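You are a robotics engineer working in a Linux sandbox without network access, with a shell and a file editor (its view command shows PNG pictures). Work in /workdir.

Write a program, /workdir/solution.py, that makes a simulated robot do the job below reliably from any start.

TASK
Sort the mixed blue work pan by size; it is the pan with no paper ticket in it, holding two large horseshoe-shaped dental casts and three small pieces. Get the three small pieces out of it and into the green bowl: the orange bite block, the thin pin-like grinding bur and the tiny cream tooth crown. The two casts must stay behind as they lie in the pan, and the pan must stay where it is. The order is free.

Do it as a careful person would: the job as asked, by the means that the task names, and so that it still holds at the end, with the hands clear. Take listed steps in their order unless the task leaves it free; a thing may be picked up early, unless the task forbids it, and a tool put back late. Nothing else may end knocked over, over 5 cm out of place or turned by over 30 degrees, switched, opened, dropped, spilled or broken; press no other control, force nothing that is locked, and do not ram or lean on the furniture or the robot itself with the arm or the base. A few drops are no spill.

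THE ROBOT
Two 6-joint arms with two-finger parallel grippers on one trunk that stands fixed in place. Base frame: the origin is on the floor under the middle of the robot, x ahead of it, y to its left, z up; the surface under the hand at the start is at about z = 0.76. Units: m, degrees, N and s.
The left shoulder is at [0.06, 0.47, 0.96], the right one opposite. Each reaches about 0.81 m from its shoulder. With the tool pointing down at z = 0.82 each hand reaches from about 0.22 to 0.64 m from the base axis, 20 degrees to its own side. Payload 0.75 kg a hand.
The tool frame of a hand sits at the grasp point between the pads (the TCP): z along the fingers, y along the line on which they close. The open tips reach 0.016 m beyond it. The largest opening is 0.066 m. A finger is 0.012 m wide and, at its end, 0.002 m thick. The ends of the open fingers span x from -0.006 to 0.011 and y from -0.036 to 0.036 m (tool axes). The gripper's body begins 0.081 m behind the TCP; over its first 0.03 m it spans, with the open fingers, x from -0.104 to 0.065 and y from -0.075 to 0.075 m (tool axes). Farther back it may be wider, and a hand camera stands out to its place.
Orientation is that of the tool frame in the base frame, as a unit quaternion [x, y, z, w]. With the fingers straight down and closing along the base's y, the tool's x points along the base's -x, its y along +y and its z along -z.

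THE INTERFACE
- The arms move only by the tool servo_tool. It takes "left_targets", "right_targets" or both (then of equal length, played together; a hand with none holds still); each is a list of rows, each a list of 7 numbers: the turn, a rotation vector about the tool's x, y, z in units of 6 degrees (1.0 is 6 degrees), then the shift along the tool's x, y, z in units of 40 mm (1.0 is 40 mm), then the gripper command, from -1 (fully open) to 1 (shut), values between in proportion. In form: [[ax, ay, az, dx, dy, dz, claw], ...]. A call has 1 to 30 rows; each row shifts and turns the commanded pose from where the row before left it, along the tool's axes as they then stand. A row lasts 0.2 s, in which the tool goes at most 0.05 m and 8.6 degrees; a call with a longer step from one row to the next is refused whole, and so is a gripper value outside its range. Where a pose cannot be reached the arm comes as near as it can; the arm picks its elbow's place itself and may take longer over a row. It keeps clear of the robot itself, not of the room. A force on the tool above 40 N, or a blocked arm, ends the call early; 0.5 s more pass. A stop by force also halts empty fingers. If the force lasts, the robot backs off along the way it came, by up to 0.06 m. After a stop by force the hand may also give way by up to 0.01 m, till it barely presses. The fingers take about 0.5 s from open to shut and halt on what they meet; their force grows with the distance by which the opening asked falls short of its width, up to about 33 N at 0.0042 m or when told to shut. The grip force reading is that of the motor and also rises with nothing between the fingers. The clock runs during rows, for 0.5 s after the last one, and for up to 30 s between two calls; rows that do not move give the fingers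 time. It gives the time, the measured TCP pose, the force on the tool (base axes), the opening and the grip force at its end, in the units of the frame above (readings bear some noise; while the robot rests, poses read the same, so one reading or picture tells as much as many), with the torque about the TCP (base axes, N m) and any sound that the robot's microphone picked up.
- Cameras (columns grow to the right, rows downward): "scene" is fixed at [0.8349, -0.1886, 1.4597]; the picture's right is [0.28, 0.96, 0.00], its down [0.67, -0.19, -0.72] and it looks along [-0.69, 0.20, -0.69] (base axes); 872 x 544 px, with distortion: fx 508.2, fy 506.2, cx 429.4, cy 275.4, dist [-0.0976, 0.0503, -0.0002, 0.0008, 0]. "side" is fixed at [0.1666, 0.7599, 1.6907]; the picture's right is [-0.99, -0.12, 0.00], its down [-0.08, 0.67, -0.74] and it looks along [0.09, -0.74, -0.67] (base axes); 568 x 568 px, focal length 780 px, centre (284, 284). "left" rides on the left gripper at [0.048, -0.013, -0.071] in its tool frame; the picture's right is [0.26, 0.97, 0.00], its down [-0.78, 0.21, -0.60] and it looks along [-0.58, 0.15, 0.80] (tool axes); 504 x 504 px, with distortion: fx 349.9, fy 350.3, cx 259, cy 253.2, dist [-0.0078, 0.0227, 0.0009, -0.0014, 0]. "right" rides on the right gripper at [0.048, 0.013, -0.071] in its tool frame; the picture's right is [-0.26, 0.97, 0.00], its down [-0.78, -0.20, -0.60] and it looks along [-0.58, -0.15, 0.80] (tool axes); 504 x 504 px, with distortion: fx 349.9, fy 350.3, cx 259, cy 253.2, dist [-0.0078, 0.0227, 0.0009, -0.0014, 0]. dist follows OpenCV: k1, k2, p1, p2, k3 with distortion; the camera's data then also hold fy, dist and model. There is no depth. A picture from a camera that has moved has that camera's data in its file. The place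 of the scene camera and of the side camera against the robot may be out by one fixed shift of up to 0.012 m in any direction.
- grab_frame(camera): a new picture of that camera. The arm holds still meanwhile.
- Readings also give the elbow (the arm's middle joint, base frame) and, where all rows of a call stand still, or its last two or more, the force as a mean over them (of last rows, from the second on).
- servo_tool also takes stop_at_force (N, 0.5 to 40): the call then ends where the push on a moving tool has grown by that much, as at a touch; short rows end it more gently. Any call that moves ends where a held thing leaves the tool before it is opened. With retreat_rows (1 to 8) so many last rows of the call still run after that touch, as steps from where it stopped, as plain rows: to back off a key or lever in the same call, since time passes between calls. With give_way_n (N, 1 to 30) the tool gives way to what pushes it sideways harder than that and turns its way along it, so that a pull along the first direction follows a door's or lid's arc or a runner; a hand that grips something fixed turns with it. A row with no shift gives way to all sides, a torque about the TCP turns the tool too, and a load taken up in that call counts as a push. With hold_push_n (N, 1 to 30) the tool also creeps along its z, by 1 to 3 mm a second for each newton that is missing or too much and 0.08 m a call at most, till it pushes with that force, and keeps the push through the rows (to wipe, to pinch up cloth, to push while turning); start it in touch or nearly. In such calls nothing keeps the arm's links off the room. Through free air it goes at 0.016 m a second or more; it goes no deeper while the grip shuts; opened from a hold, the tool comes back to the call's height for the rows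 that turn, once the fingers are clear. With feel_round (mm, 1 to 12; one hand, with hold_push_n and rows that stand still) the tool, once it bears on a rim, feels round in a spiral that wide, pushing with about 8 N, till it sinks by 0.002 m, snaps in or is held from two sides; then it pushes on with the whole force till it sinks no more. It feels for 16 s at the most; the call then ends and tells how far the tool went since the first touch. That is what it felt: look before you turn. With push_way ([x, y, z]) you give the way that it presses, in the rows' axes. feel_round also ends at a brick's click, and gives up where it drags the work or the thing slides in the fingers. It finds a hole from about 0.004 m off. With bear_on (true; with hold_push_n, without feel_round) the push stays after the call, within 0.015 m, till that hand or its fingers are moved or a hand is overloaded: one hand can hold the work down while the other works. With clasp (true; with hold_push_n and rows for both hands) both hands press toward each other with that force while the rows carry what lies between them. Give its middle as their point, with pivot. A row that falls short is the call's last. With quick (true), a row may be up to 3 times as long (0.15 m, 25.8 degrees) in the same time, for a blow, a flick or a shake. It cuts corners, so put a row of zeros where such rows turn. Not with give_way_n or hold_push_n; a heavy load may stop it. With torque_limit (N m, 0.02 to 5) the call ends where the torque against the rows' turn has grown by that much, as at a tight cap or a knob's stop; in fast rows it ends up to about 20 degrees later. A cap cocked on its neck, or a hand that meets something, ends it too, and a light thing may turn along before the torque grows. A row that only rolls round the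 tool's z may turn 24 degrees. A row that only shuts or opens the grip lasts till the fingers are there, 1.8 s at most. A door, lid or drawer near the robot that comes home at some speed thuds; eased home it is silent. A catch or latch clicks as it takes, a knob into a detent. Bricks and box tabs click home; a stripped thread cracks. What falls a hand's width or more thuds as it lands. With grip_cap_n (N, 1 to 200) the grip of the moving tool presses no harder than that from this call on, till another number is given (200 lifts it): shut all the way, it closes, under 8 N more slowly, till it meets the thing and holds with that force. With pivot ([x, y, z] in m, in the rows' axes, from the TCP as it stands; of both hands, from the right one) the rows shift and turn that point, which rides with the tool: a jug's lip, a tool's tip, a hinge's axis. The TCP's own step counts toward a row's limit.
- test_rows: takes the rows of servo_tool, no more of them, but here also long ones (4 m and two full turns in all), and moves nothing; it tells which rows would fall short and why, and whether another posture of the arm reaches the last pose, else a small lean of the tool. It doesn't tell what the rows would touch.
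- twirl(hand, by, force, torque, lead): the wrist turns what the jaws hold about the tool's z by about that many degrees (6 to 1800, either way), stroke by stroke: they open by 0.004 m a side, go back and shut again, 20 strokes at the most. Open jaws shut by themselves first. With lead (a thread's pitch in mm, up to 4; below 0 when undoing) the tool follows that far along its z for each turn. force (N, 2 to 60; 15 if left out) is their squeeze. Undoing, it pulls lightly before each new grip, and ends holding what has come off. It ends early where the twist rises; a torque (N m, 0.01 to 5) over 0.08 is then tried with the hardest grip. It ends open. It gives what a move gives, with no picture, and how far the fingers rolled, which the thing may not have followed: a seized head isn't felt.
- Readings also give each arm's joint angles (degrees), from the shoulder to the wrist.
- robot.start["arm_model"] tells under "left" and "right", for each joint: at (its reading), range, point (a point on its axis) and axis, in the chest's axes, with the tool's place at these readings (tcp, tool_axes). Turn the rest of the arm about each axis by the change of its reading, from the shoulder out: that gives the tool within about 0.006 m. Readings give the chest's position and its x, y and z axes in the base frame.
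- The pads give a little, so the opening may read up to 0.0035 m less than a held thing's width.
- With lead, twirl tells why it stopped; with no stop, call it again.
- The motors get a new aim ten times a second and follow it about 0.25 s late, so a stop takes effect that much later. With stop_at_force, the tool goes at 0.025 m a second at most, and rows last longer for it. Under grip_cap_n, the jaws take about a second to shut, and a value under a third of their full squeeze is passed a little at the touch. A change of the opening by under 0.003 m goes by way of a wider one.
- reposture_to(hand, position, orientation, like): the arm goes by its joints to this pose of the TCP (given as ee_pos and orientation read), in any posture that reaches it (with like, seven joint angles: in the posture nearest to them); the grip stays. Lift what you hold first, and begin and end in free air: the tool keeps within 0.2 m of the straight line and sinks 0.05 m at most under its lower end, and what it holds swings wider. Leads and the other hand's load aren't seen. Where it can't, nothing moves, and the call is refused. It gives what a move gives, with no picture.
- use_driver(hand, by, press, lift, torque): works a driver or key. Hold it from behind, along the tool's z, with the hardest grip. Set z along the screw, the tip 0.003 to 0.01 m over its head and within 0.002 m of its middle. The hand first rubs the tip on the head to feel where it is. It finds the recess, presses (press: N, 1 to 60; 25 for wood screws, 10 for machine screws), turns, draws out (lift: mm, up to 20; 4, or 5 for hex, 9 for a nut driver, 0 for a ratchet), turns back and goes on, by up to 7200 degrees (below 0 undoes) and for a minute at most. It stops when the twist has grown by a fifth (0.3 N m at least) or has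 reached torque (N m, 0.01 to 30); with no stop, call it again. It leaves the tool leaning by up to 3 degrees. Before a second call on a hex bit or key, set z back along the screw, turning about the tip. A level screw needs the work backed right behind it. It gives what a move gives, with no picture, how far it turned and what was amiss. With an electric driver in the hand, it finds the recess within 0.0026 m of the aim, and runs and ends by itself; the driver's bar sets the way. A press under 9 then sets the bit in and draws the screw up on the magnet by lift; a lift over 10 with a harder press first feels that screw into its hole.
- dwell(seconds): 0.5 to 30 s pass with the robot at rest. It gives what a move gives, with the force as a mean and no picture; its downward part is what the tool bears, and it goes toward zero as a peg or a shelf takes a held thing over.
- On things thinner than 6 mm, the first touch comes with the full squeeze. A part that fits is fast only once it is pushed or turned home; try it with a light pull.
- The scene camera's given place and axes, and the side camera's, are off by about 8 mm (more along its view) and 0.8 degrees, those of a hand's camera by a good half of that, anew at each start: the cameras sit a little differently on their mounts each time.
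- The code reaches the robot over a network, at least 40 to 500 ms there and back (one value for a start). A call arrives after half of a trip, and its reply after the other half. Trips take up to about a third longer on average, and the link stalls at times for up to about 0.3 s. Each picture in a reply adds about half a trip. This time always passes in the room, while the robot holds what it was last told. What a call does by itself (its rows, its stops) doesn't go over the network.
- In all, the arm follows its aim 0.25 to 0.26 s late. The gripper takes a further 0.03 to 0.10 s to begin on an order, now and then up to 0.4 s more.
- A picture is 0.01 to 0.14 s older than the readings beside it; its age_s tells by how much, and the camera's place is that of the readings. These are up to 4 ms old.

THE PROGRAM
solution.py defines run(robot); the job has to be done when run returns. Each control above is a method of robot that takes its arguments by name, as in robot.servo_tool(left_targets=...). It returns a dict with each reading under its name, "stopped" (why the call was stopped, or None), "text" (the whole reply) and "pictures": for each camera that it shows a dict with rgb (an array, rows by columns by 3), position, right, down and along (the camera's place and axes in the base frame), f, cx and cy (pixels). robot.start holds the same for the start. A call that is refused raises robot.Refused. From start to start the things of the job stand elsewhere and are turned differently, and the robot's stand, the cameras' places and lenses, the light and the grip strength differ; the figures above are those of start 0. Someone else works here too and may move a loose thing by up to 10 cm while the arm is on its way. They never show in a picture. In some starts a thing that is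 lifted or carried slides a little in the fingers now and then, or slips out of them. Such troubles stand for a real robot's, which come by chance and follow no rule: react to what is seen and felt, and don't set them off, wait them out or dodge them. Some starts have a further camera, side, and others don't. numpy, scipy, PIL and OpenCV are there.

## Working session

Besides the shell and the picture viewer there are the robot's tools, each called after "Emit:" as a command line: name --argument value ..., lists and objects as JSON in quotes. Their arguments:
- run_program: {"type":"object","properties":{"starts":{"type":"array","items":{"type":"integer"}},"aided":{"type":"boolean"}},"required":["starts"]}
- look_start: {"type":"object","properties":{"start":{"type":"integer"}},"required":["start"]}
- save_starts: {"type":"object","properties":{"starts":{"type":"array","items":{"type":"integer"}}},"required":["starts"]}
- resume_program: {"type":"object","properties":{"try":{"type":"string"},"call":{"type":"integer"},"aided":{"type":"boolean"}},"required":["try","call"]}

Start 0 reads:
time_s: 0.0
left_ee_pos: [0.2666, 0.1139, 1.0719]
left_orientation: [0.001, 1.0, 0.004, -0.003]
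left_ft_force: [-0.8, 0.2, -1.1]
left_wrist_torque: [-0.03, -0.06, 0.0]
left_grip_width: 0.0658
left_grip_force: 0.0
left_joint angles: [59.9, 10.9, 0.0, 73.7, 0.0, 96.0, 59.8]
left_elbow: [0.1166, 0.3703, 1.2428]
right_ee_pos: [0.3123, -0.1679, 1.112]
right_orientation: [0.0, 1.0, -0.004, -0.003]
right_ft_force: [0.8, 0.0, -0.2]
right_wrist_torque: [-0.02, 0.0, 0.0]
right_grip_width: 0.0661
right_grip_force: 0.1
right_joint angles: [50.2, 8.4, 0.0, 69.3, 0.0, 102.9, 50.1]
right_elbow: [0.1235, -0.3911, 1.2482]
chest position: [0.0001, -0.0, 0.9602]
chest axes: [[1.0, 0.0, 0.0], [0.0, 1.0, 0.0], [0.0, 0.0, 1.0]]
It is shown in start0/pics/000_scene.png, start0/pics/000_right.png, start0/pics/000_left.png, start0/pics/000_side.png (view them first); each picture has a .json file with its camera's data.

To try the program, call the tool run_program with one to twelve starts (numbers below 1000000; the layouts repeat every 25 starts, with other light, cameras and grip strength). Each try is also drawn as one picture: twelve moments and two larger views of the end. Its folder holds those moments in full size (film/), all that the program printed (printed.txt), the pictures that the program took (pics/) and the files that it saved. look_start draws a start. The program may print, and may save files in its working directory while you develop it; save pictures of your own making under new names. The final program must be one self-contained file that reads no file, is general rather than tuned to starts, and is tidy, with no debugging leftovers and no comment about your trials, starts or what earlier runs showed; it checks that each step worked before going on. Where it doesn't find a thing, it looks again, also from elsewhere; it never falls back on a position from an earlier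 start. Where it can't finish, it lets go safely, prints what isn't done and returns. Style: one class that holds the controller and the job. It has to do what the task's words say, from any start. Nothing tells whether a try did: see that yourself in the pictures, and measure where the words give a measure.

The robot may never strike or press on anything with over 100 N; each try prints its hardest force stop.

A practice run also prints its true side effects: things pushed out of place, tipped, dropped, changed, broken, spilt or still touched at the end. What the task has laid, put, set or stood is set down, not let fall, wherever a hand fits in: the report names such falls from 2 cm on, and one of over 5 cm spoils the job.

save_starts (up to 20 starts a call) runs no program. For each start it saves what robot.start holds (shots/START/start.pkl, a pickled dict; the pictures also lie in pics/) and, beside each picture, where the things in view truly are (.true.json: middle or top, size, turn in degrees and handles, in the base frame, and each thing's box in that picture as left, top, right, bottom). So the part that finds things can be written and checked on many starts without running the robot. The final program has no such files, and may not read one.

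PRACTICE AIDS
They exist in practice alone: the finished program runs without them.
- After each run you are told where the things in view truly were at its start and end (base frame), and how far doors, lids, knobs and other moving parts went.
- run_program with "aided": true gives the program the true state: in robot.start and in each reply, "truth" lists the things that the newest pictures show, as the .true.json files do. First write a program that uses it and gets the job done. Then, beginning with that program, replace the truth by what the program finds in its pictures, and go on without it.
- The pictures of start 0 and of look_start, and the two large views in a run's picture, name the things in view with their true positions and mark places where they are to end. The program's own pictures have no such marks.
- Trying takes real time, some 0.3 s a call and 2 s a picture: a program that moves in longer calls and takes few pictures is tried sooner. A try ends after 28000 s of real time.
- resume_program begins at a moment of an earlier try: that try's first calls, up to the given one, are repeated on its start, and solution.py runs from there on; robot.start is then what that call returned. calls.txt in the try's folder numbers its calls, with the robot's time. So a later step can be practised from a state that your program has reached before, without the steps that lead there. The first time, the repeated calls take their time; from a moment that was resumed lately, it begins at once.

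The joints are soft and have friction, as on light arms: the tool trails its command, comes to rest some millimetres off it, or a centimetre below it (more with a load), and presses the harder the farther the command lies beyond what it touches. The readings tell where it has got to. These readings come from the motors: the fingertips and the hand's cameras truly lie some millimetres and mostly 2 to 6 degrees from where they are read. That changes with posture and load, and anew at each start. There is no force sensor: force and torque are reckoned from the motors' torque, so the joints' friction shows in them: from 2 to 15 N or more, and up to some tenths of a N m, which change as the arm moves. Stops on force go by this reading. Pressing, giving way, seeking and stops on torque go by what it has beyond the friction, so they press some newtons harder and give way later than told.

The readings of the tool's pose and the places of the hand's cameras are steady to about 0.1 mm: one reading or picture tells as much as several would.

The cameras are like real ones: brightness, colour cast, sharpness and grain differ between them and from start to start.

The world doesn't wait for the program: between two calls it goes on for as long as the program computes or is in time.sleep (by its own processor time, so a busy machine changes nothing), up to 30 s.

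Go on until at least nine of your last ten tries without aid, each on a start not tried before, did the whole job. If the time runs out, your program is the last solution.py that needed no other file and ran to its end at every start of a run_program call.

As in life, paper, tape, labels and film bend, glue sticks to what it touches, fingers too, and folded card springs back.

```bash
cd /workdir; ls -laR . | head -50; cat start0/pics/*.json; nproc; free -g; python3 -c "import sys; print(sys.version)"; pip list 2>/dev/null
```

```text
.:
total 16
drwxr-xr-x  4 agent agent 4096 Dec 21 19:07 .
drwxr-xr-x 22 root  root  4096 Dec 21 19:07 ..
drwxr-xr-x  2 agent agent 4096 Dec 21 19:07 pics
drwxr-xr-x  3 agent agent 4096 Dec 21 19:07 start0

./pics:
total 8
drwxr-xr-x 2 agent agent 4096 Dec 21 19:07 .
drwxr-xr-x 4 agent agent 4096 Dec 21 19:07 ..

./start0:
total 12
drwxr-xr-x 3 agent agent 4096 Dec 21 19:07 .
drwxr-xr-x 4 agent agent 4096 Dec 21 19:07 ..
drwxr-xr-x 2 agent agent 4096 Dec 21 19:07 pics

./start0/pics:
total 1676
drwxr-xr-x 2 agent agent   4096 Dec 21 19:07 .
drwxr-xr-x 3 agent agent   4096 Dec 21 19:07 ..
-rw-r--r-- 1 agent agent    277 Jan  1  1970 000_left.json
-rw-r--r-- 1 agent agent 322427 Jan  1  1970 000_left.png
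-rw-r--r-- 1 agent agent    279 Jan  1  1970 000_right.json
-rw-r--r-- 1 agent agent 335777 Jan  1  1970 000_right.png
-rw-r--r-- 1 agent agent    277 Jan  1  1970 000_scene.json
-rw-r--r-- 1 agent agent 569431 Jan  1  1970 000_scene.png
-rw-r--r-- 1 agent agent    199 Jan  1  1970 000_side.json
-rw-r--r-- 1 agent agent 455016 Jan  1  1970 000_side.png
{"position": [0.2184, 0.1015, 1.1439], "right": [-0.2566, 0.9665, 0.0095], "down": [0.7794, 0.2011, 0.5933], "along": [0.5715, 0.1597, -0.8049], "f": 349.9, "cx": 259.0, "cy": 253.2, "fy": 350.3, "dist": [-0.0078, 0.0227, 0.0009, -0.0014, 0], "model": "radial", "age_s": 0.095}{"position": [0.2645, -0.1543, 1.1828], "right": [0.2537, 0.9672, -0.0114], "down": [0.781, -0.1979, 0.5924], "along": [0.5707, -0.1591, -0.8056], "f": 349.9, "cx": 259.0, "cy": 253.2, "fy": 350.3, "dist": [-0.0078, 0.0227, 0.0009, -0.0014, 0], "model": "radial", "age_s": 0.112}{"position": [0.8349, -0.1886, 1.4597], "right": [0.2784, 0.9605, 0.0], "down": [0.6674, -0.1935, -0.7191], "along": [-0.6907, 0.2002, -0.6949], "f": 508.2, "cx": 429.4, "cy": 275.4, "fy": 506.2, "dist": [-0.0976, 0.0503, -0.0002, 0.0008, 0], "model": "radial", "age_s": 0.106}{"position": [0.1666, 0.7599, 1.6907], "right": [-0.9931, -0.1173, 0.0], "down": [-0.0788, 0.6675, -0.7405], "along": [0.0869, -0.7354, -0.6721], "f": 780.3, "cx": 284.0, "cy": 284.0, "age_s": 0.107}2
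               total        used        free      shared  buff/cache   available
Mem:               3           0           3           0           0           3
Swap:              0           0           0
3.13.15 (main, Aug  5 2026, 12:25:43) [GCC 15.3.0]
```

View /workdir/start0/pics/000_scene.png

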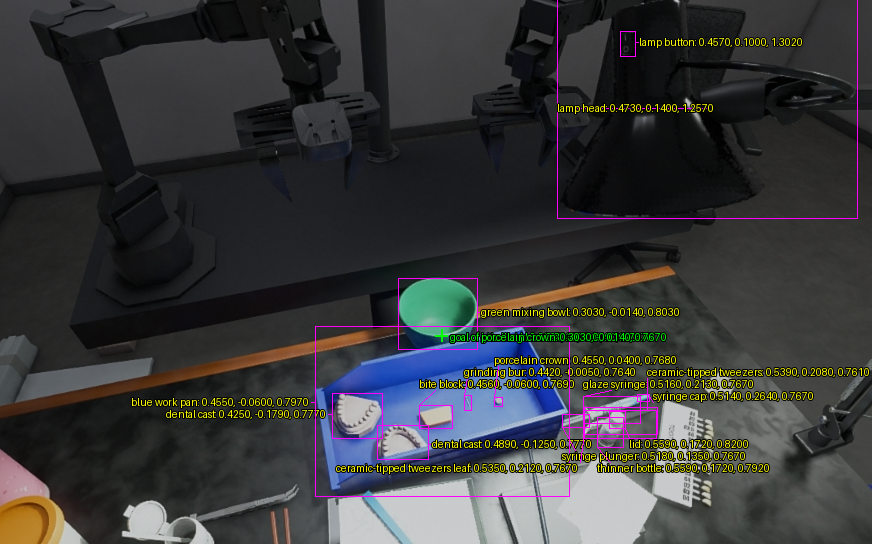

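View /workdir/start0/pics/000_right.png

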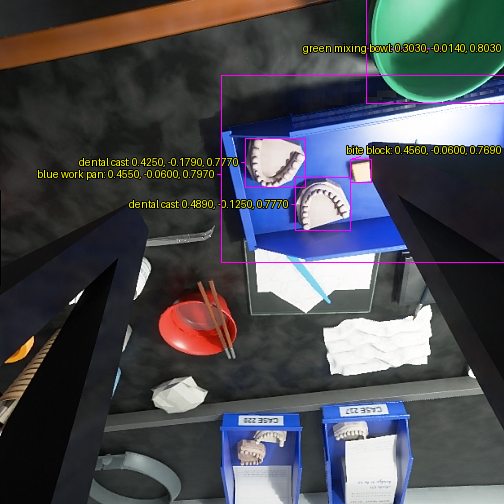

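View /workdir/start0/pics/000_left.png

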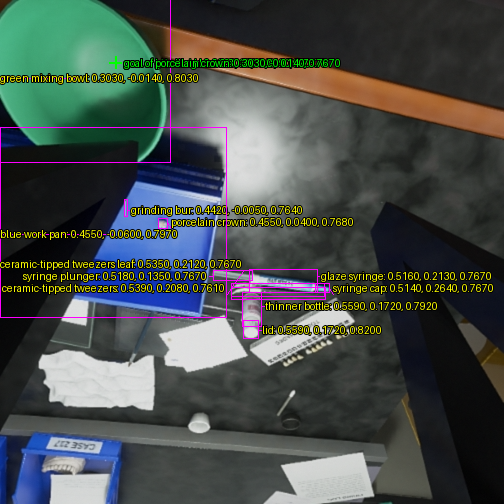

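View /workdir/start0/pics/000_side.png

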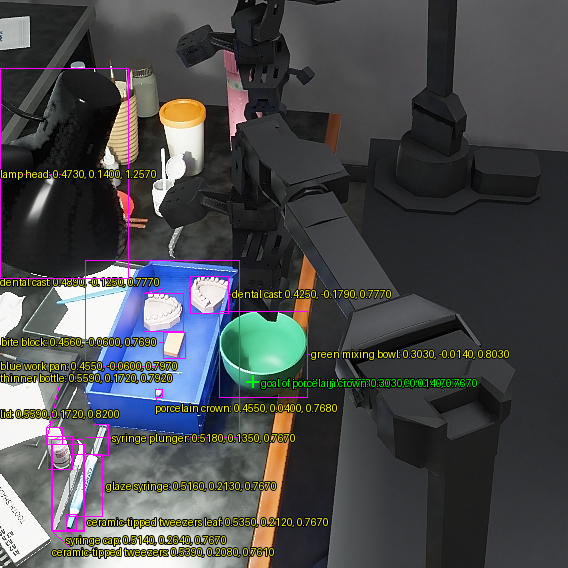

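Emit:
save_starts --starts '[0,1,2,3,4,5,6,7,8,9,10,11,12,13,14,15,16,17,18,19]'

```text
shots/0: start.pkl, pics/000_scene.true.json, pics/000_right.true.json, pics/000_left.true.json, pics/000_side.true.json
shots/1: start.pkl, pics/000_scene.true.json, pics/000_right.true.json, pics/000_left.true.json, pics/000_side.true.json
shots/2: start.pkl, pics/000_scene.true.json, pics/000_right.true.json, pics/000_left.true.json, pics/000_side.true.json
shots/3: start.pkl, pics/000_scene.true.json, pics/000_right.true.json, pics/000_left.true.json, pics/000_side.true.json
shots/4: start.pkl, pics/000_scene.true.json, pics/000_right.true.json, pics/000_left.true.json, pics/000_side.true.json
shots/5: start.pkl, pics/000_scene.true.json, pics/000_right.true.json, pics/000_left.true.json, pics/000_side.true.json
shots/6: start.pkl, pics/000_scene.true.json, pics/000_right.true.json, pics/000_left.true.json, pics/000_side.true.json
shots/7: start.pkl, pics/000_scene.true.json, pics/000_right.true.json, pics/000_left.true.json, pics/000_side.true.json
shots/8: start.pkl, pics/000_scene.true.json, pics/000_right.true.json, pics/000_left.true.json, pics/000_side.true.json
shots/9: start.pkl, pics/000_scene.true.json, pics/000_right.true.json, pics/000_left.true.json, pics/000_side.true.json
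shots/10: start.pkl, pics/000_scene.true.json, pics/000_right.true.json, pics/000_left.true.json, pics/000_side.true.json
shots/11: start.pkl, pics/000_scene.true.json, pics/000_right.true.json, pics/000_left.true.json, pics/000_side.true.json
shots/12: start.pkl, pics/000_scene.true.json, pics/000_right.true.json, pics/000_left.true.json, pics/000_side.true.json
shots/13: start.pkl, pics/000_scene.true.json, pics/000_right.true.json, pics/000_left.true.json, pics/000_side.true.json
shots/14: start.pkl, pics/000_scene.true.json, pics/000_right.true.json, pics/000_left.true.json, pics/000_side.true.json
shots/15: start.pkl, pics/000_scene.true.json, pics/000_right.true.json, pics/000_left.true.json, pics/000_side.true.json
shots/16: start.pkl, pics/000_scene.true.json, pics/000_right.true.json, pics/000_left.true.json, pics/000_side.true.json
shots/17: start.pkl, pics/000_scene.true.json, pics/000_right.true.json, pics/000_left.true.json, pics/000_side.true.json
shots/18: start.pkl, pics/000_scene.true.json, pics/000_right.true.json, pics/000_left.true.json, pics/000_side.true.json
shots/19: start.pkl, pics/000_scene.true.json, pics/000_right.true.json, pics/000_left.true.json, pics/000_side.true.json
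```

```bash
cd /workdir; ls shots/1 shots/1/pics; cat shots/0/pics/000_scene.true.json; echo; python3 -c "
import pickle, numpy as np
d=pickle.load(open('shots/0/start.pkl','rb'))
for k,v in d.items():
    if k=='pictures':
        for c,p in v.items(): print(c,{a:(b if a!='rgb' else b.shape) for a,b in p.items()})
    else: print(k,':',v)
"; python3 -c "
import numpy, scipy, cv2, PIL; print(numpy.__version__, scipy.__version__, cv2.__version__, PIL.__version__)
import importlib
for m in ['matplotlib','sklearn','torch','skimage','numba','mujoco']:
    try: importlib.import_module(m); print(m,'ok')
    except Exception as e: print(m,'no')
"; which gcc g++
```

```text
shots/1:
pics
start.pkl

shots/1/pics:
000_left.json
000_left.png
000_left.true.json
000_right.json
000_right.png
000_right.true.json
000_scene.json
000_scene.png
000_scene.true.json
000_side.json
000_side.png
000_side.true.json
{"time_s": 0.0, "things": [{"name": "bite block", "centre": [0.456, -0.06, 0.769], "size": [0.05, 0.026, 0.012], "yaw": -90.0, "tilt": 0, "foot_top_z": [0.763, 0.775], "box": [419, 405, 452, 428]}, {"name": "green mixing bowl", "centre": [0.303, -0.014, 0.803], "size": [0.128, 0.125, 0.085], "yaw": 90.0, "tilt": 0, "foot_top_z": [0.76, 0.845], "box": [398, 278, 477, 349]}, {"name": "grinding bur", "centre": [0.442, -0.005, 0.764], "size": [0.004, 0.003, 0.027], "yaw": -90.0, "tilt": 88, "foot_top_z": [0.762, 0.767], "box": [464, 395, 471, 410]}, {"name": "porcelain crown", "centre": [0.455, 0.04, 0.768], "size": [0.01, 0.01, 0.01], "yaw": -90.0, "tilt": 0, "foot_top_z": [0.763, 0.773], "box": [494, 397, 502, 406]}, {"name": "dental cast", "centre": [0.425, -0.179, 0.777], "size": [0.071, 0.063, 0.028], "yaw": 61.0, "tilt": 0, "foot_top_z": [0.763, 0.791], "box": [332, 393, 382, 438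]}, {"name": "dental cast", "centre": [0.489, -0.125, 0.777], "size": [0.071, 0.063, 0.028], "yaw": -79.0, "tilt": 0, "foot_top_z": [0.763, 0.791], "box": [377, 425, 428, 459]}, {"name": "lamp head", "centre": [0.473, 0.14, 1.257], "handles": [[0.45, 0.132, 1.287]], "moves": "turns", "axis": [-0.97, 0.23, 0.0], "pivot": [0.526, 0.199, 1.273], "now": -0.0, "shut_open": [0.0, 35.0], "box": [557, -4, 857, 218]}, {"name": "lamp button", "centre": [0.457, 0.1, 1.302], "handles": [[0.458, 0.097, 1.303]], "moves": "slides", "axis": [-0.36, 0.92, -0.13], "now": -0.0, "shut_open": [0.0, 0.003], "box": [620, 31, 635, 56]}, {"name": "blue work pan", "centre": [0.455, -0.06, 0.797], "size": [0.155, 0.33, 0.075], "yaw": 0.0, "tilt": 0, "foot_top_z": [0.76, 0.835], "box": [315, 326, 569, 496]}, {"name": "lid", "centre": [0.559, 0.172, 0.82], "size": [0.019, 0.019, 0.014], "yaw": -115.0, "tilt": 0, "foot_top_z": [0.813, 0.827], "box": [609, 411, 625, 428]}, {"name": "syringe plunger", "centre": [0.518, 0.135, 0.767], "handles": [[0.518, 0.111, 0.767]], "moves": "slides", "axis": [-0.03, 1.0, 0.0], "now": -0.0, "shut_open": [0.0, 0.045], "box": [562, 414, 589, 427]}, {"name": "glaze syringe", "centre": [0.516, 0.213, 0.767], "size": [0.101, 0.024, 0.014], "yaw": 92.0, "tilt": 0, "foot_top_z": [0.76, 0.774], "box": [583, 396, 640, 423]}, {"name": "thinner bottle", "centre": [0.559, 0.172, 0.792], "size": [0.025, 0.025, 0.064], "yaw": -115.0, "tilt": 0, "foot_top_z": [0.76, 0.824], "box": [597, 417, 623, 447]}, {"name": "ceramic-tipped tweezers leaf", "centre": [0.535, 0.212, 0.767], "moves": "turns", "axis": [-1.0, 0.0, 0.0], "pivot": [0.535, 0.271, 0.762], "now": 4.5, "shut_open": [0.0, 4.0], "box": [584, 407, 657, 434]}, {"name": "syringe cap", "centre": [0.514, 0.264, 0.767], "size":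 [0.017, 0.007, 0.008], "yaw": 92.0, "tilt": 0, "foot_top_z": [0.763, 0.771], "box": [637, 394, 649, 401]}, {"name": "ceramic-tipped tweezers", "centre": [0.539, 0.208, 0.761], "size": [0.135, 0.017, 0.001], "yaw": -90.0, "tilt": 0, "foot_top_z": [0.76, 0.761], "box": [583, 410, 656, 438]}]}
stopped : None
text : time_s: 0.0
left_ee_pos: [0.2666, 0.1139, 1.0719]
left_orientation: [0.001, 1.0, 0.004, -0.003]
left_ft_force: [-0.8, 0.2, -1.1]
left_wrist_torque: [-0.03, -0.06, 0.0]
left_grip_width: 0.0658
left_grip_force: 0.0
left_joint angles: [59.9, 10.9, 0.0, 73.7, 0.0, 96.0, 59.8]
left_elbow: [0.1166, 0.3703, 1.2428]
right_ee_pos: [0.3123, -0.1679, 1.112]
right_orientation: [0.0, 1.0, -0.004, -0.003]
right_ft_force: [0.8, 0.0, -0.2]
right_wrist_torque: [-0.02, 0.0, 0.0]
right_grip_width: 0.0661
right_grip_force: 0.1
right_joint angles: [50.2, 8.4, 0.0, 69.3, 0.0, 102.9, 50.1]
right_elbow: [0.1235, -0.3911, 1.2482]
chest position: [0.0001, -0.0, 0.9602]
chest axes: [[1.0, 0.0, 0.0], [0.0, 1.0, 0.0], [0.0, 0.0, 1.0]]
time_s : 0.0
left_ee_pos : [0.2666, 0.1139, 1.0719]
left_orientation : [0.001, 1.0, 0.004, -0.003]
left_ft_force : [-0.8, 0.2, -1.1]
left_wrist_torque : [-0.03, -0.06, 0.0]
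left_grip_width : 0.0658
left_grip_force : 0.0
left_joint angles : [59.9, 10.9, 0.0, 73.7, 0.0, 96.0, 59.8]
left_elbow : [0.1166, 0.3703, 1.2428]
right_ee_pos : [0.3123, -0.1679, 1.112]
right_orientation : [0.0, 1.0, -0.004, -0.003]
right_ft_force : [0.8, 0.0, -0.2]
right_wrist_torque : [-0.02, 0.0, 0.0]
right_grip_width : 0.0661
right_grip_force : 0.1
right_joint angles : [50.2, 8.4, 0.0, 69.3, 0.0, 102.9, 50.1]
right_elbow : [0.1235, -0.3911, 1.2482]
chest position : [0.0001, -0.0, 0.9602]
chest axes : [[1.0, 0.0, 0.0], [0.0, 1.0, 0.0], [0.0, 0.0, 1.0]]
scene {'position': array([ 0.8349, -0.1886,  1.4597]), 'right': array([0.2784, 0.9605, 0.    ]), 'down': array([ 0.6674, -0.1935, -0.7191]), 'along': array([-0.6907,  0.2002, -0.6949]), 'f': 508.2, 'cx': 429.4, 'cy': 275.4, 'fy': 506.2, 'dist': array([-0.0976,  0.0503, -0.0002,  0.0008,  0.    ]), 'model': 'radial', 'age_s': 0.106, 'rgb': (544, 872, 3)}
right {'position': array([ 0.2645, -0.1543,  1.1828]), 'right': array([ 0.2537,  0.9672, -0.0114]), 'down': array([ 0.781 , -0.1979,  0.5924]), 'along': array([ 0.5707, -0.1591, -0.8056]), 'f': 349.9, 'cx': 259.0, 'cy': 253.2, 'fy': 350.3, 'dist': array([-0.0078,  0.0227,  0.0009, -0.0014,  0.    ]), 'model': 'radial', 'age_s': 0.112, 'rgb': (504, 504, 3)}
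left {'position': array([0.2184, 0.1015, 1.1439]), 'right': array([-0.2566,  0.9665,  0.0095]), 'down': array([0.7794, 0.2011, 0.5933]), 'along': array([ 0.5715,  0.1597, -0.8049]), 'f': 349.9, 'cx': 259.0, 'cy': 253.2, 'fy': 350.3, 'dist': array([-0.0078,  0.0227,  0.0009, -0.0014,  0.    ]), 'model': 'radial', 'age_s': 0.095, 'rgb': (504, 504, 3)}
side {'position': array([0.1666, 0.7599, 1.6907]), 'right': array([-0.9931, -0.1173,  0.    ]), 'down': array([-0.0788,  0.6675, -0.7405]), 'along': array([ 0.0869, -0.7354, -0.6721]), 'f': 780.3, 'cx': 284.0, 'cy': 284.0, 'age_s': 0.107, 'rgb': (568, 568, 3)}
arm_model : {'left': {'at': [59.86, 10.87, 0.0, 73.7, 0.02, 96.0, 59.76], 'range': [[-175.0, 175.0], [-104.0, 70.0], [0.0, 0.0], [2.0, 178.0], [-175.0, 175.0], [-105.0, 126.0], [-175.0, 175.0]], 'point': [[0.06, 0.47, -0.048], [0.06, 0.47, 0.0], [0.06, 0.47, 0.0], [0.1178, 0.3705, 0.2834], [0.2178, 0.1983, 0.3023], [0.2678, 0.1122, 0.3117], [0.2672, 0.1131, 0.207]], 'axis': [[0.0, 0.0, -1.0], [0.8648, 0.5021, 0.0], [0.0, 0.0, 0.0], [0.8648, 0.5021, 0.0], [-0.4999, 0.8609, -0.0945], [0.8648, 0.5021, -0.0004], [0.0055, -0.0086, 0.9999]], 'slides': [False, False, False, False, False, False, False], 'tcp': [0.2667, 0.1139, 0.112], 'tool_axes': [[-1.0, 0.0009, 0.0047], [0.001, 1.0, 0.0086], [-0.0047, 0.0086, -1.0]]}, 'right': {'at': [50.16, 8.41, 0.0, 69.32, -0.02, 102.94, 50.07], 'range': [[-175.0, 175.0], [-104.0, 70.0], [0.0, 0.0], [2.0, 178.0], [-175.0, 175.0], [-105.0, 126.0], [-175.0, 175.0]], 'point': [[0.06, -0.47, -0.0481], [0.06, -0.47, 0.0], [0.06, -0.47, 0.0], [0.1258, -0.3911, 0.2881], [0.251, -0.241, 0.3306], [0.3136, -0.166, 0.3518], [0.3129, -0.1669, 0.2471]], 'axis': [[0.0, 0.0, 1.0], [-0.7679, 0.6406, 0.0], [0.0, 0.0, 0.0], [-0.7679, 0.6406, 0.0], [0.626, 0.7503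, 0.2125], [-0.7678, 0.6407, -0.0003], [-0.0073, -0.0092, -0.9999]], 'slides': [False, False, False, False, False, False, False], 'tcp': [0.3123, -0.1678, 0.1521], 'tool_axes': [[-1.0, -0.0006, 0.0065], [-0.0007, 1.0, -0.0092], [-0.0065, -0.0092, -0.9999]]}}
2.3.5 1.16.1 4.12.0 12.3.0
matplotlib no
sklearn no
torch no
skimage no
numba no
mujoco okwhich: no gcc in (/usr/local/sbin:/usr/local/bin:/usr/sbin:/usr/bin:/sbin:/bin)
which: no g++ in (/usr/local/sbin:/usr/local/bin:/usr/sbin:/usr/bin:/sbin:/bin)
```

Emit:
save_starts --starts '[20,21,22,23,24,25,26,27,28,29,30,31,32,33,34,35,36,37,38,39]'

```text
shots/20: start.pkl, pics/000_scene.true.json, pics/000_right.true.json, pics/000_left.true.json, pics/000_side.true.json
shots/21: start.pkl, pics/000_scene.true.json, pics/000_right.true.json, pics/000_left.true.json, pics/000_side.true.json
shots/22: start.pkl, pics/000_scene.true.json, pics/000_right.true.json, pics/000_left.true.json, pics/000_side.true.json
shots/23: start.pkl, pics/000_scene.true.json, pics/000_right.true.json, pics/000_left.true.json, pics/000_side.true.json
shots/24: start.pkl, pics/000_scene.true.json, pics/000_right.true.json, pics/000_left.true.json, pics/000_side.true.json
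shots/25: start.pkl, pics/000_scene.true.json, pics/000_right.true.json, pics/000_left.true.json, pics/000_side.true.json
shots/26: start.pkl, pics/000_scene.true.json, pics/000_right.true.json, pics/000_left.true.json, pics/000_side.true.json
shots/27: start.pkl, pics/000_scene.true.json, pics/000_right.true.json, pics/000_left.true.json, pics/000_side.true.json
shots/28: start.pkl, pics/000_scene.true.json, pics/000_right.true.json, pics/000_left.true.json, pics/000_side.true.json
shots/29: start.pkl, pics/000_scene.true.json, pics/000_right.true.json, pics/000_left.true.json, pics/000_side.true.json
shots/30: start.pkl, pics/000_scene.true.json, pics/000_right.true.json, pics/000_left.true.json, pics/000_side.true.json
shots/31: start.pkl, pics/000_scene.true.json, pics/000_right.true.json, pics/000_left.true.json, pics/000_side.true.json
shots/32: start.pkl, pics/000_scene.true.json, pics/000_right.true.json, pics/000_left.true.json, pics/000_side.true.json
shots/33: start.pkl, pics/000_scene.true.json, pics/000_right.true.json, pics/000_left.true.json, pics/000_side.true.json
shots/34: start.pkl, pics/000_scene.true.json, pics/000_right.true.json, pics/000_left.true.json, pics/000_side.true.json
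shots/35: start.pkl, pics/000_scene.true.json, pics/000_right.true.json, pics/000_left.true.json, pics/000_side.true.json
shots/36: start.pkl, pics/000_scene.true.json, pics/000_right.true.json, pics/000_left.true.json, pics/000_side.true.json
shots/37: start.pkl, pics/000_scene.true.json, pics/000_right.true.json, pics/000_left.true.json, pics/000_side.true.json
shots/38: start.pkl, pics/000_scene.true.json, pics/000_right.true.json, pics/000_left.true.json, pics/000_side.true.json
shots/39: start.pkl, pics/000_scene.true.json, pics/000_right.true.json, pics/000_left.true.json, pics/000_side.true.json
```

```bash
cd /workdir; mkdir -p dev; cat > dev/tab.py <<'E'
import json,glob,pickle,os
for s in range(40):
    th={}
    for f in glob.glob(f'shots/{s}/pics/*.true.json'):
        for t in json.load(open(f))['things']:
            th[(t['name'],tuple(t['centre']))]=t
    d=pickle.load(open(f'shots/{s}/start.pkl','rb'))
    print('==',s,list(d['pictures']), d['left_ee_pos'],d['right_ee_pos'], d['pictures']['scene']['position'], d['chest position'])
    for (n,c),t in sorted(th.items()):
        if n in('bite block','green mixing bowl','grinding bur','porcelain crown','dental cast','blue work pan','lamp head'):
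            print('   ',n[:12],c,t.get('size'),t.get('yaw'),t.get('tilt'))
    print('    others', sorted(set(n for n,c in th if n not in('bite block','green mixing bowl','grinding bur','porcelain crown','dental cast','blue work pan','lamp head'))) if s<3 else '')
E
python3 dev/tab.py | head -240
```

```text
== 0 ['scene', 'right', 'left', 'side'] [0.2666, 0.1139, 1.0719] [0.3123, -0.1679, 1.112] [ 0.8349 -0.1886  1.4597] [0.0001, -0.0, 0.9602]
    bite block (0.456, -0.06, 0.769) [0.05, 0.026, 0.012] -90.0 0
    blue work pa (0.455, -0.06, 0.797) [0.155, 0.33, 0.075] 0.0 0
    dental cast (0.425, -0.179, 0.777) [0.071, 0.063, 0.028] 61.0 0
    dental cast (0.489, -0.125, 0.777) [0.071, 0.063, 0.028] -79.0 0
    green mixing (0.303, -0.014, 0.803) [0.128, 0.125, 0.085] 90.0 0
    grinding bur (0.442, -0.005, 0.764) [0.004, 0.003, 0.027] -90.0 88
    lamp head (0.473, 0.14, 1.257) None None None
    porcelain cr (0.455, 0.04, 0.768) [0.01, 0.01, 0.01] -90.0 0
    others ['ceramic-tipped tweezers', 'ceramic-tipped tweezers leaf', 'glaze syringe', 'lamp button', 'lid', 'syringe cap', 'syringe plunger', 'thinner bottle']
== 1 ['scene', 'right', 'left', 'side'] [0.2388, 0.1651, 1.0536] [0.3441, -0.0822, 1.0303] [ 0.6792 -0.0224  1.5594] [0.0002, -0.0, 0.9599]
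    bite block (0.406, 0.04, 0.769) [0.05, 0.026, 0.012] -90.0 0
    blue work pa (0.405, 0.04, 0.797) [0.155, 0.33, 0.075] 0.0 0
    dental cast (0.375, -0.079, 0.777) [0.071, 0.063, 0.028] 61.0 0
    dental cast (0.439, -0.025, 0.777) [0.071, 0.063, 0.028] -79.0 0
    green mixing (0.262, 0.08, 0.803) [0.128, 0.125, 0.085] -90.0 0
    grinding bur (0.392, 0.095, 0.764) [0.004, 0.003, 0.027] -90.0 88
    lamp head (0.423, 0.24, 1.257) None None None
    porcelain cr (0.405, 0.14, 0.768) [0.01, 0.01, 0.01] -90.0 0
    others ['blue spatula', 'lamp button', 'locking tweezers', 'locking tweezers leaf', 'paper tissue', 'stirring stick']
== 2 ['scene', 'right', 'left', 'side'] [0.3965, 0.4695, 1.0889] [0.3263, -0.3678, 1.0942] [0.9009 0.7014 1.8781] [-0.0, -0.0, 0.9599]
    bite block (0.386, -0.33, 0.769) [0.05, 0.026, 0.012] -135.0 0
    blue work pa (0.385, -0.329, 0.797) [0.155, 0.33, 0.075] -45.0 0
    dental cast (0.28, -0.391, 0.777) [0.071, 0.063, 0.028] 16.0 0
    dental cast (0.363, -0.399, 0.777) [0.071, 0.063, 0.028] -124.0 0
    green mixing (0.313, -0.199, 0.803) [0.128, 0.125, 0.085] -135.0 0
    grinding bur (0.415, -0.281, 0.764) [0.004, 0.003, 0.027] -135.0 88
    lamp head (0.539, -0.2, 1.257) None None None
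    porcelain cr (0.456, -0.258, 0.768) [0.01, 0.01, 0.01] -135.0 0
    others ['blue spatula', 'glass slab', 'locking tweezers leaf', 'paper tissue', 'stain brush', 'stirring stick']
== 3 ['scene', 'right', 'left', 'side'] [0.2765, 0.0878, 1.0703] [0.3723, -0.1913, 1.0311] [ 0.6358 -0.3237  1.571 ] [0.0001, 0.0001, 0.96]
    bite block (0.456, -0.06, 0.769) [0.05, 0.026, 0.012] -90.0 0
    blue work pa (0.455, -0.06, 0.797) [0.155, 0.33, 0.075] 0.0 0
    dental cast (0.425, -0.179, 0.777) [0.071, 0.063, 0.028] 61.0 0
    dental cast (0.489, -0.125, 0.777) [0.071, 0.063, 0.028] -79.0 0
    green mixing (0.312, -0.02, 0.803) [0.128, 0.125, 0.085] -90.0 0
    grinding bur (0.442, -0.005, 0.764) [0.004, 0.003, 0.027] -90.0 88
    lamp head (0.473, 0.14, 1.257) None None None
    porcelain cr (0.455, 0.04, 0.768) [0.01, 0.01, 0.01] -90.0 0
    others 
== 4 ['scene', 'right', 'left', 'side'] [0.2626, 0.1231, 1.1534] [0.3406, -0.095, 1.0306] [ 1.1295 -0.1941  1.5732] [-0.0001, -0.0001, 0.96]
    bite block (0.406, -0.01, 0.769) [0.05, 0.026, 0.012] -90.0 0
    blue work pa (0.405, -0.01, 0.797) [0.155, 0.33, 0.075] 0.0 0
    dental cast (0.375, -0.129, 0.777) [0.071, 0.063, 0.028] 61.0 0
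    dental cast (0.439, -0.075, 0.777) [0.071, 0.063, 0.028] -79.0 0
    green mixing (0.262, 0.03, 0.803) [0.128, 0.125, 0.085] -90.0 0
    grinding bur (0.392, 0.045, 0.764) [0.004, 0.003, 0.027] -90.0 88
    lamp head (0.423, 0.19, 1.257) None None None
    porcelain cr (0.405, 0.09, 0.768) [0.01, 0.01, 0.01] -90.0 0
    others 
== 5 ['scene', 'right', 'left', 'side'] [0.2657, 0.116, 1.0625] [0.3457, -0.0774, 1.0306] [ 0.7059 -0.3276  1.4998] [0.0001, 0.0, 0.9599]
    bite block (0.456, -0.01, 0.769) [0.05, 0.026, 0.012] -90.0 0
    blue work pa (0.455, -0.01, 0.797) [0.155, 0.33, 0.075] 0.0 0
    dental cast (0.425, -0.129, 0.777) [0.071, 0.063, 0.028] 61.0 0
    dental cast (0.489, -0.075, 0.777) [0.071, 0.063, 0.028] -79.0 0
    green mixing (0.312, 0.03, 0.803) [0.128, 0.125, 0.085] -90.0 0
    grinding bur (0.442, 0.045, 0.764) [0.004, 0.003, 0.027] -90.0 88
    lamp head (0.473, 0.19, 1.257) None None None
    porcelain cr (0.455, 0.09, 0.768) [0.01, 0.01, 0.01] -90.0 0
    others 
== 6 ['scene', 'right', 'left', 'side'] [0.2149, 0.1951, 1.1624] [0.3531, -0.0276, 1.0289] [0.6841 0.07   1.5612] [0.0001, -0.0002, 0.9599]
    bite block (0.406, 0.04, 0.769) [0.05, 0.026, 0.012] -90.0 0
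    blue work pa (0.405, 0.04, 0.797) [0.155, 0.33, 0.075] 0.0 0
    dental cast (0.375, -0.079, 0.777) [0.071, 0.063, 0.028] 61.0 0
    dental cast (0.439, -0.025, 0.777) [0.071, 0.063, 0.028] -79.0 0
    green mixing (0.262, 0.08, 0.803) [0.128, 0.125, 0.085] -90.0 0
    grinding bur (0.392, 0.095, 0.764) [0.004, 0.003, 0.027] -90.0 88
    lamp head (0.423, 0.24, 1.257) None None None
    porcelain cr (0.405, 0.14, 0.768) [0.01, 0.01, 0.01] -90.0 0
    others 
== 7 ['scene', 'right', 'left', 'side'] [0.29, 0.0001, 1.03] [0.2922, -0.4352, 1.1221] [ 0.7519 -0.6021  1.3829] [0.0001, 0.0, 0.9598]
    bite block (0.386, -0.33, 0.769) [0.05, 0.026, 0.012] -135.0 0
    blue work pa (0.385, -0.329, 0.797) [0.155, 0.33, 0.075] -45.0 0
    dental cast (0.28, -0.391, 0.777) [0.071, 0.063, 0.028] 16.0 0
    dental cast (0.363, -0.399, 0.777) [0.071, 0.063, 0.028] -124.0 0
    green mixing (0.313, -0.199, 0.803) [0.128, 0.125, 0.085] -135.0 0
    grinding bur (0.415, -0.281, 0.764) [0.004, 0.003, 0.027] -135.0 88
    lamp head (0.539, -0.2, 1.257) None None None
    porcelain cr (0.456, -0.258, 0.768) [0.01, 0.01, 0.01] -135.0 0
    others 
== 8 ['scene', 'right', 'left', 'side'] [0.2711, 0.1043, 1.1196] [0.2741, -0.0936, 1.0786] [0.1982 0.5488 1.3735] [-0.0, 0.0002, 0.9599]
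    bite block (0.456, -0.06, 0.769) [0.05, 0.026, 0.012] -90.0 0
    blue work pa (0.455, -0.06, 0.797) [0.155, 0.33, 0.075] 0.0 0
    dental cast (0.425, -0.179, 0.777) [0.071, 0.063, 0.028] 61.0 0
    dental cast (0.489, -0.125, 0.777) [0.071, 0.063, 0.028] -79.0 0
    green mixing (0.312, -0.02, 0.803) [0.128, 0.125, 0.085] -90.0 0
    grinding bur (0.442, -0.005, 0.764) [0.004, 0.003, 0.027] -90.0 88
    lamp head (0.473, 0.14, 1.257) None None None
    porcelain cr (0.455, 0.04, 0.768) [0.01, 0.01, 0.01] -90.0 0
    others 
== 9 ['scene', 'right', 'left', 'side'] [0.2579, 0.1337, 1.1397] [0.329, -0.1287, 1.0308] [ 0.8817 -0.2436  1.8206] [-0.0002, 0.0002, 0.96]
    bite block (0.406, -0.01, 0.769) [0.05, 0.026, 0.012] -90.0 0
    blue work pa (0.405, -0.01, 0.797) [0.155, 0.33, 0.075] 0.0 0
    dental cast (0.375, -0.129, 0.777) [0.071, 0.063, 0.028] 61.0 0
    dental cast (0.439, -0.075, 0.777) [0.071, 0.063, 0.028] -79.0 0
    green mixing (0.262, 0.03, 0.803) [0.128, 0.125, 0.085] -90.0 0
    grinding bur (0.392, 0.045, 0.764) [0.004, 0.003, 0.027] -90.0 88
    lamp head (0.423, 0.19, 1.257) None None None
    porcelain cr (0.405, 0.09, 0.768) [0.01, 0.01, 0.01] -90.0 0
    others 
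== 10 ['scene', 'right', 'left', 'side'] [0.306, 0.1789, 1.0887] [0.3425, -0.0885, 1.0303] [0.7448 0.0892 1.5571] [-0.0, -0.0002, 0.96]
    bite block (0.456, -0.01, 0.769) [0.05, 0.026, 0.012] -90.0 0
    blue work pa (0.455, -0.01, 0.797) [0.155, 0.33, 0.075] 0.0 0
    dental cast (0.425, -0.129, 0.777) [0.071, 0.063, 0.028] 61.0 0
    dental cast (0.489, -0.075, 0.777) [0.071, 0.063, 0.028] -79.0 0
    green mixing (0.312, 0.03, 0.803) [0.128, 0.125, 0.085] -90.0 0
    grinding bur (0.442, 0.045, 0.764) [0.004, 0.003, 0.027] -90.0 88
    lamp head (0.473, 0.19, 1.257) None None None
    porcelain cr (0.455, 0.09, 0.768) [0.01, 0.01, 0.01] -90.0 0
    others 
== 11 ['scene', 'right', 'left', 'side'] [0.2258, 0.1832, 1.0821] [0.2852, -0.0547, 1.0563] [1.0929 0.4201 1.5213] [-0.0, -0.0, 0.9601]
    bite block (0.406, 0.04, 0.769) [0.05, 0.026, 0.012] -90.0 0
    blue work pa (0.405, 0.04, 0.797) [0.155, 0.33, 0.075] 0.0 0
    dental cast (0.375, -0.079, 0.777) [0.071, 0.063, 0.028] 61.0 0
    dental cast (0.439, -0.025, 0.777) [0.071, 0.063, 0.028] -79.0 0
    green mixing (0.262, 0.08, 0.803) [0.128, 0.125, 0.085] -90.0 0
    grinding bur (0.392, 0.095, 0.764) [0.004, 0.003, 0.027] -90.0 88
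    lamp head (0.423, 0.24, 1.257) None None None
    porcelain cr (0.405, 0.14, 0.768) [0.01, 0.01, 0.01] -90.0 0
    others 
== 12 ['scene', 'right', 'left', 'side'] [0.3956, 0.4705, 1.0365] [0.2754, -0.3699, 1.1188] [0.6999 0.441  1.6876] [-0.0001, -0.0, 0.9601]
    bite block (0.386, -0.33, 0.769) [0.05, 0.026, 0.012] -135.0 0
    blue work pa (0.385, -0.329, 0.797) [0.155, 0.33, 0.075] -45.0 0
    dental cast (0.28, -0.391, 0.777) [0.071, 0.063, 0.028] 16.0 0
    dental cast (0.363, -0.399, 0.777) [0.071, 0.063, 0.028] -124.0 0
    green mixing (0.313, -0.199, 0.803) [0.128, 0.125, 0.085] -135.0 0
    grinding bur (0.415, -0.281, 0.764) [0.004, 0.003, 0.027] -135.0 88
    lamp head (0.539, -0.2, 1.257) None None None
    porcelain cr (0.456, -0.258, 0.768) [0.01, 0.01, 0.01] -135.0 0
    others 
== 13 ['scene', 'right', 'left', 'side'] [0.2725, 0.0995, 1.0948] [0.3295, -0.1297, 1.0315] [ 0.7632 -0.2454  1.5111] [-0.0001, -0.0001, 0.96]
    bite block (0.456, -0.06, 0.769) [0.05, 0.026, 0.012] -90.0 0
    blue work pa (0.455, -0.06, 0.797) [0.155, 0.33, 0.075] 0.0 0
    dental cast (0.425, -0.179, 0.777) [0.071, 0.063, 0.028] 61.0 0
    dental cast (0.489, -0.125, 0.777) [0.071, 0.063, 0.028] -79.0 0
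    green mixing (0.312, -0.02, 0.803) [0.128, 0.125, 0.085] -90.0 0
    grinding bur (0.442, -0.005, 0.764) [0.004, 0.003, 0.027] -90.0 88
    lamp head (0.473, 0.14, 1.257) None None None
    porcelain cr (0.455, 0.04, 0.768) [0.01, 0.01, 0.01] -90.0 0
    others 
== 14 ['scene', 'right', 'left', 'side'] [0.2519, 0.1432, 1.1045] [0.2792, -0.0788, 1.0925] [ 0.7537 -0.3963  1.3442] [0.0, -0.0, 0.9599]
    bite block (0.406, -0.01, 0.769) [0.05, 0.026, 0.012] -90.0 0
    blue work pa (0.405, -0.01, 0.797) [0.155, 0.33, 0.075] 0.0 0
    dental cast (0.375, -0.129, 0.777) [0.071, 0.063, 0.028] 61.0 0
    dental cast (0.439, -0.075, 0.777) [0.071, 0.063, 0.028] -79.0 0
    green mixing (0.262, 0.03, 0.803) [0.128, 0.125, 0.085] -90.0 0
    grinding bur (0.392, 0.045, 0.764) [0.004, 0.003, 0.027] -90.0 88
    lamp head (0.423, 0.19, 1.257) None None None
    porcelain cr (0.405, 0.09, 0.768) [0.01, 0.01, 0.01] -90.0 0
    others 
== 15 ['scene', 'right', 'left', 'side'] [0.2934, 0.1988, 1.1023] [0.2717, -0.1012, 1.0687] [0.7407 0.0166 1.5714] [0.0001, -0.0, 0.96]
    bite block (0.456, -0.01, 0.769) [0.05, 0.026, 0.012] -90.0 0
    blue work pa (0.455, -0.01, 0.797) [0.155, 0.33, 0.075] 0.0 0
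    dental cast (0.425, -0.129, 0.777) [0.071, 0.063, 0.028] 61.0 0
    dental cast (0.489, -0.075, 0.777) [0.071, 0.063, 0.028] -79.0 0
    green mixing (0.312, 0.03, 0.803) [0.128, 0.125, 0.085] -90.0 0
    grinding bur (0.442, 0.045, 0.764) [0.004, 0.003, 0.027] -90.0 88
    lamp head (0.473, 0.19, 1.257) None None None
    porcelain cr (0.455, 0.09, 0.768) [0.01, 0.01, 0.01] -90.0 0
    others 
== 16 ['scene', 'right', 'left', 'side'] [0.2775, 0.0838, 1.0514] [0.3088, -0.1739, 1.0668] [ 0.7415 -0.43    1.4309] [-0.0001, -0.0001, 0.96]
    bite block (0.456, -0.06, 0.769) [0.05, 0.026, 0.012] -90.0 0
    blue work pa (0.455, -0.06, 0.797) [0.155, 0.33, 0.075] 0.0 0
    dental cast (0.425, -0.179, 0.777) [0.071, 0.063, 0.028] 61.0 0
    dental cast (0.489, -0.125, 0.777) [0.071, 0.063, 0.028] -79.0 0
    green mixing (0.312, -0.02, 0.803) [0.128, 0.125, 0.085] -90.0 0
    grinding bur (0.442, -0.005, 0.764) [0.004, 0.003, 0.027] -90.0 88
    lamp head (0.473, 0.14, 1.257) None None None
    porcelain cr (0.455, 0.04, 0.768) [0.01, 0.01, 0.01] -90.0 0
    others 
== 17 ['scene', 'right', 'left', 'side'] [0.2532, 0.1417, 1.0721] [0.2732, -0.0986, 1.0987] [0.7309 0.0297 1.5224] [-0.0001, 0.0001, 0.9599]
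    bite block (0.406, -0.01, 0.769) [0.05, 0.026, 0.012] -90.0 0
    blue work pa (0.405, -0.01, 0.797) [0.155, 0.33, 0.075] 0.0 0
    dental cast (0.375, -0.129, 0.777) [0.071, 0.063, 0.028] 61.0 0
    dental cast (0.439, -0.075, 0.777) [0.071, 0.063, 0.028] -79.0 0
    green mixing (0.262, 0.03, 0.803) [0.128, 0.125, 0.085] -90.0 0
    grinding bur (0.392, 0.045, 0.764) [0.004, 0.003, 0.027] -90.0 88
    lamp head (0.423, 0.19, 1.257) None None None
    porcelain cr (0.405, 0.09, 0.768) [0.01, 0.01, 0.01] -90.0 0
    others 
== 18 ['scene', 'right', 'left', 'side'] [0.2654, 0.1178, 1.111] [0.3392, -0.1009, 1.0308] [ 1.1835 -0.088   1.5851] [-0.0001, -0.0001, 0.9601]
    bite block (0.456, -0.01, 0.769) [0.05, 0.026, 0.012] -90.0 0
    blue work pa (0.455, -0.01, 0.797) [0.155, 0.33, 0.075] 0.0 0
    dental cast (0.425, -0.129, 0.777) [0.071, 0.063, 0.028] 61.0 0
    dental cast (0.489, -0.075, 0.777) [0.071, 0.063, 0.028] -79.0 0
    green mixing (0.312, 0.03, 0.803) [0.128, 0.125, 0.085] -90.0 0
    grinding bur (0.442, 0.045, 0.764) [0.004, 0.003, 0.027] -90.0 88
    lamp head (0.473, 0.19, 1.257) None None None
    porcelain cr (0.455, 0.09, 0.768) [0.01, 0.01, 0.01] -90.0 0
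    others 
== 19 ['scene', 'right', 'left', 'side'] [0.3107, 0.1698, 1.0314] [0.3454, -0.0754, 1.0304] [1.1868 0.1506 1.5831] [-0.0001, -0.0001, 0.9602]
    bite block (0.456, -0.01, 0.769) [0.05, 0.026, 0.012] -90.0 0
    blue work pa (0.455, -0.01, 0.797) [0.155, 0.33, 0.075] 0.0 0
    dental cast (0.425, -0.129, 0.777) [0.071, 0.063, 0.028] 61.0 0
    dental cast (0.489, -0.075, 0.777) [0.071, 0.063, 0.028] -79.0 0
    green mixing (0.312, 0.03, 0.803) [0.128, 0.125, 0.085] -90.0 0
    grinding bur (0.442, 0.045, 0.764) [0.004, 0.003, 0.027] -90.0 88
    lamp head (0.478, 0.187, 1.257) None None None
    porcelain cr (0.455, 0.09, 0.768) [0.01, 0.01, 0.01] -90.0 0
    others 
== 20 ['scene', 'right', 'left', 'side'] [0.2969, 0.1938, 1.1148] [0.2713, -0.1027, 1.0972] [ 0.8898 -0.0084  1.42  ] [-0.0, -0.0, 0.96]
    bite block (0.456, -0.01, 0.769) [0.05, 0.026, 0.012] -90.0 0
    blue work pa (0.455, -0.01, 0.797) [0.155, 0.33, 0.075] 0.0 0
    dental cast (0.425, -0.129, 0.777) [0.071, 0.063, 0.028] 61.0 0
    dental cast (0.489, -0.075, 0.777) [0.071, 0.063, 0.028] -79.0 0
    green mixing (0.312, 0.03, 0.803) [0.128, 0.125, 0.085] -90.0 0
    grinding bur (0.442, 0.045, 0.764) [0.004, 0.003, 0.027] -90.0 88
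    lamp head (0.473, 0.19, 1.257) None None None
    porcelain cr (0.455, 0.09, 0.768) [0.01, 0.01, 0.01] -90.0 0
    others 
== 21 ['scene', 'right', 'left', 'side'] [0.2674, 0.1133, 1.0661] [0.3266, -0.1368, 1.032] [ 0.9089 -0.1121  1.3597] [-0.0002, 0.0001, 0.96]
    bite block (0.456, -0.01, 0.769) [0.05, 0.026, 0.012] -90.0 0
    blue work pa (0.455, -0.01, 0.797) [0.155, 0.33, 0.075] 0.0 0
    dental cast (0.425, -0.129, 0.777) [0.071, 0.063, 0.028] 61.0 0
    dental cast (0.489, -0.075, 0.777) [0.071, 0.063, 0.028] -79.0 0
    green mixing (0.312, 0.03, 0.803) [0.128, 0.125, 0.085] -90.0 0
    grinding bur (0.442, 0.045, 0.764) [0.004, 0.003, 0.027] -90.0 88
    lamp head (0.473, 0.19, 1.257) None None None
    porcelain cr (0.455, 0.09, 0.768) [0.01, 0.01, 0.01] -90.0 0
    others 
== 22 ['scene', 'right', 'left', 'side'] [0.2668, 0.1135, 1.1064] [0.345, -0.0797, 1.0303] [ 0.7324 -0.125   1.5505] [0.0001, -0.0002, 0.9599]
    bite block (0.456, -0.01, 0.769) [0.05, 0.026, 0.012] -90.0 0
    blue work pa (0.455, -0.01, 0.797) [0.155, 0.33, 0.075] 0.0 0
    dental cast (0.425, -0.129, 0.777) [0.071, 0.063, 0.028] 61.0 0
    dental cast (0.489, -0.075, 0.777) [0.071, 0.063, 0.028] -79.0 0
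    green mixing (0.312, 0.03, 0.803) [0.128, 0.125, 0.085] -90.0 0
    grinding bur (0.442, 0.045, 0.764) [0.004, 0.003, 0.027] -90.0 88
    lamp head (0.473, 0.19, 1.257) None None None
    porcelain cr (0.455, 0.09, 0.768) [0.01, 0.01, 0.01] -90.0 0
    others 
== 23 ['scene', 'right', 'left', 'side'] [0.267, 0.1152, 1.0808] [0.3451, -0.0788, 1.0299] [ 0.7068 -0.123   1.5687] [0.0002, 0.0001, 0.9601]
    bite block (0.456, -0.01, 0.769) [0.05, 0.026, 0.012] -90.0 0
    blue work pa (0.455, -0.01, 0.797) [0.155, 0.33, 0.075] 0.0 0
    dental cast (0.425, -0.129, 0.777) [0.071, 0.063, 0.028] 61.0 0
    dental cast (0.489, -0.075, 0.777) [0.071, 0.063, 0.028] -79.0 0
    green mixing (0.312, 0.03, 0.803) [0.128, 0.125, 0.085] -90.0 0
    grinding bur (0.442, 0.045, 0.764) [0.004, 0.003, 0.027] -90.0 88
    lamp head (0.473, 0.19, 1.257) None None None
    porcelain cr (0.455, 0.09, 0.768) [0.01, 0.01, 0.01] -90.0 0
    others Exception ignored on flushing sys.stdout:
BrokenPipeError: [Errno 32] Broken pipe
```

```bash
cd /workdir; cat > dev/mont.py <<'E'
import sys,cv2,numpy as np
def mont(files,cols,scale=1.0,out='dev/m.png',labels=None):
    ims=[cv2.imread(f) if isinstance(f,str) else f for f in files]
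    ims=[cv2.resize(i,None,fx=scale,fy=scale,interpolation=cv2.INTER_AREA if scale<1 else cv2.INTER_CUBIC) for i in ims]
    h=max(i.shape[0] for i in ims);w=max(i.shape[1] for i in ims)
    rows=(len(ims)+cols-1)//cols
    M=np.zeros((rows*h,cols*w,3),np.uint8)
    for k,i in enumerate(ims):
        r,c=divmod(k,cols);M[r*h:r*h+i.shape[0],c*w:c*w+i.shape[1]]=i
        if labels: cv2.putText(M,str(labels[k]),(c*w+4,r*h+16),0,0.5,(0,255,255),1)
    cv2.imwrite(out,M)
if __name__=='__main__':
    mont(sys.argv[4:],int(sys.argv[1]),float(sys.argv[2]),sys.argv[3],labels=[f.split('/')[-1] if 'shots' not in f else f.split('/')[1] for f in sys.argv[4:]])
E
python3 dev/mont.py 3 0.75 dev/m1.png $(for i in $(seq 0 11); do echo shots/$i/pics/000_scene.png; done); python3 dev/mont.py 3 0.75 dev/m2.png $(for i in $(seq 12 26); do echo shots/$i/pics/000_scene.png; done)
```

```text
(no output)
```

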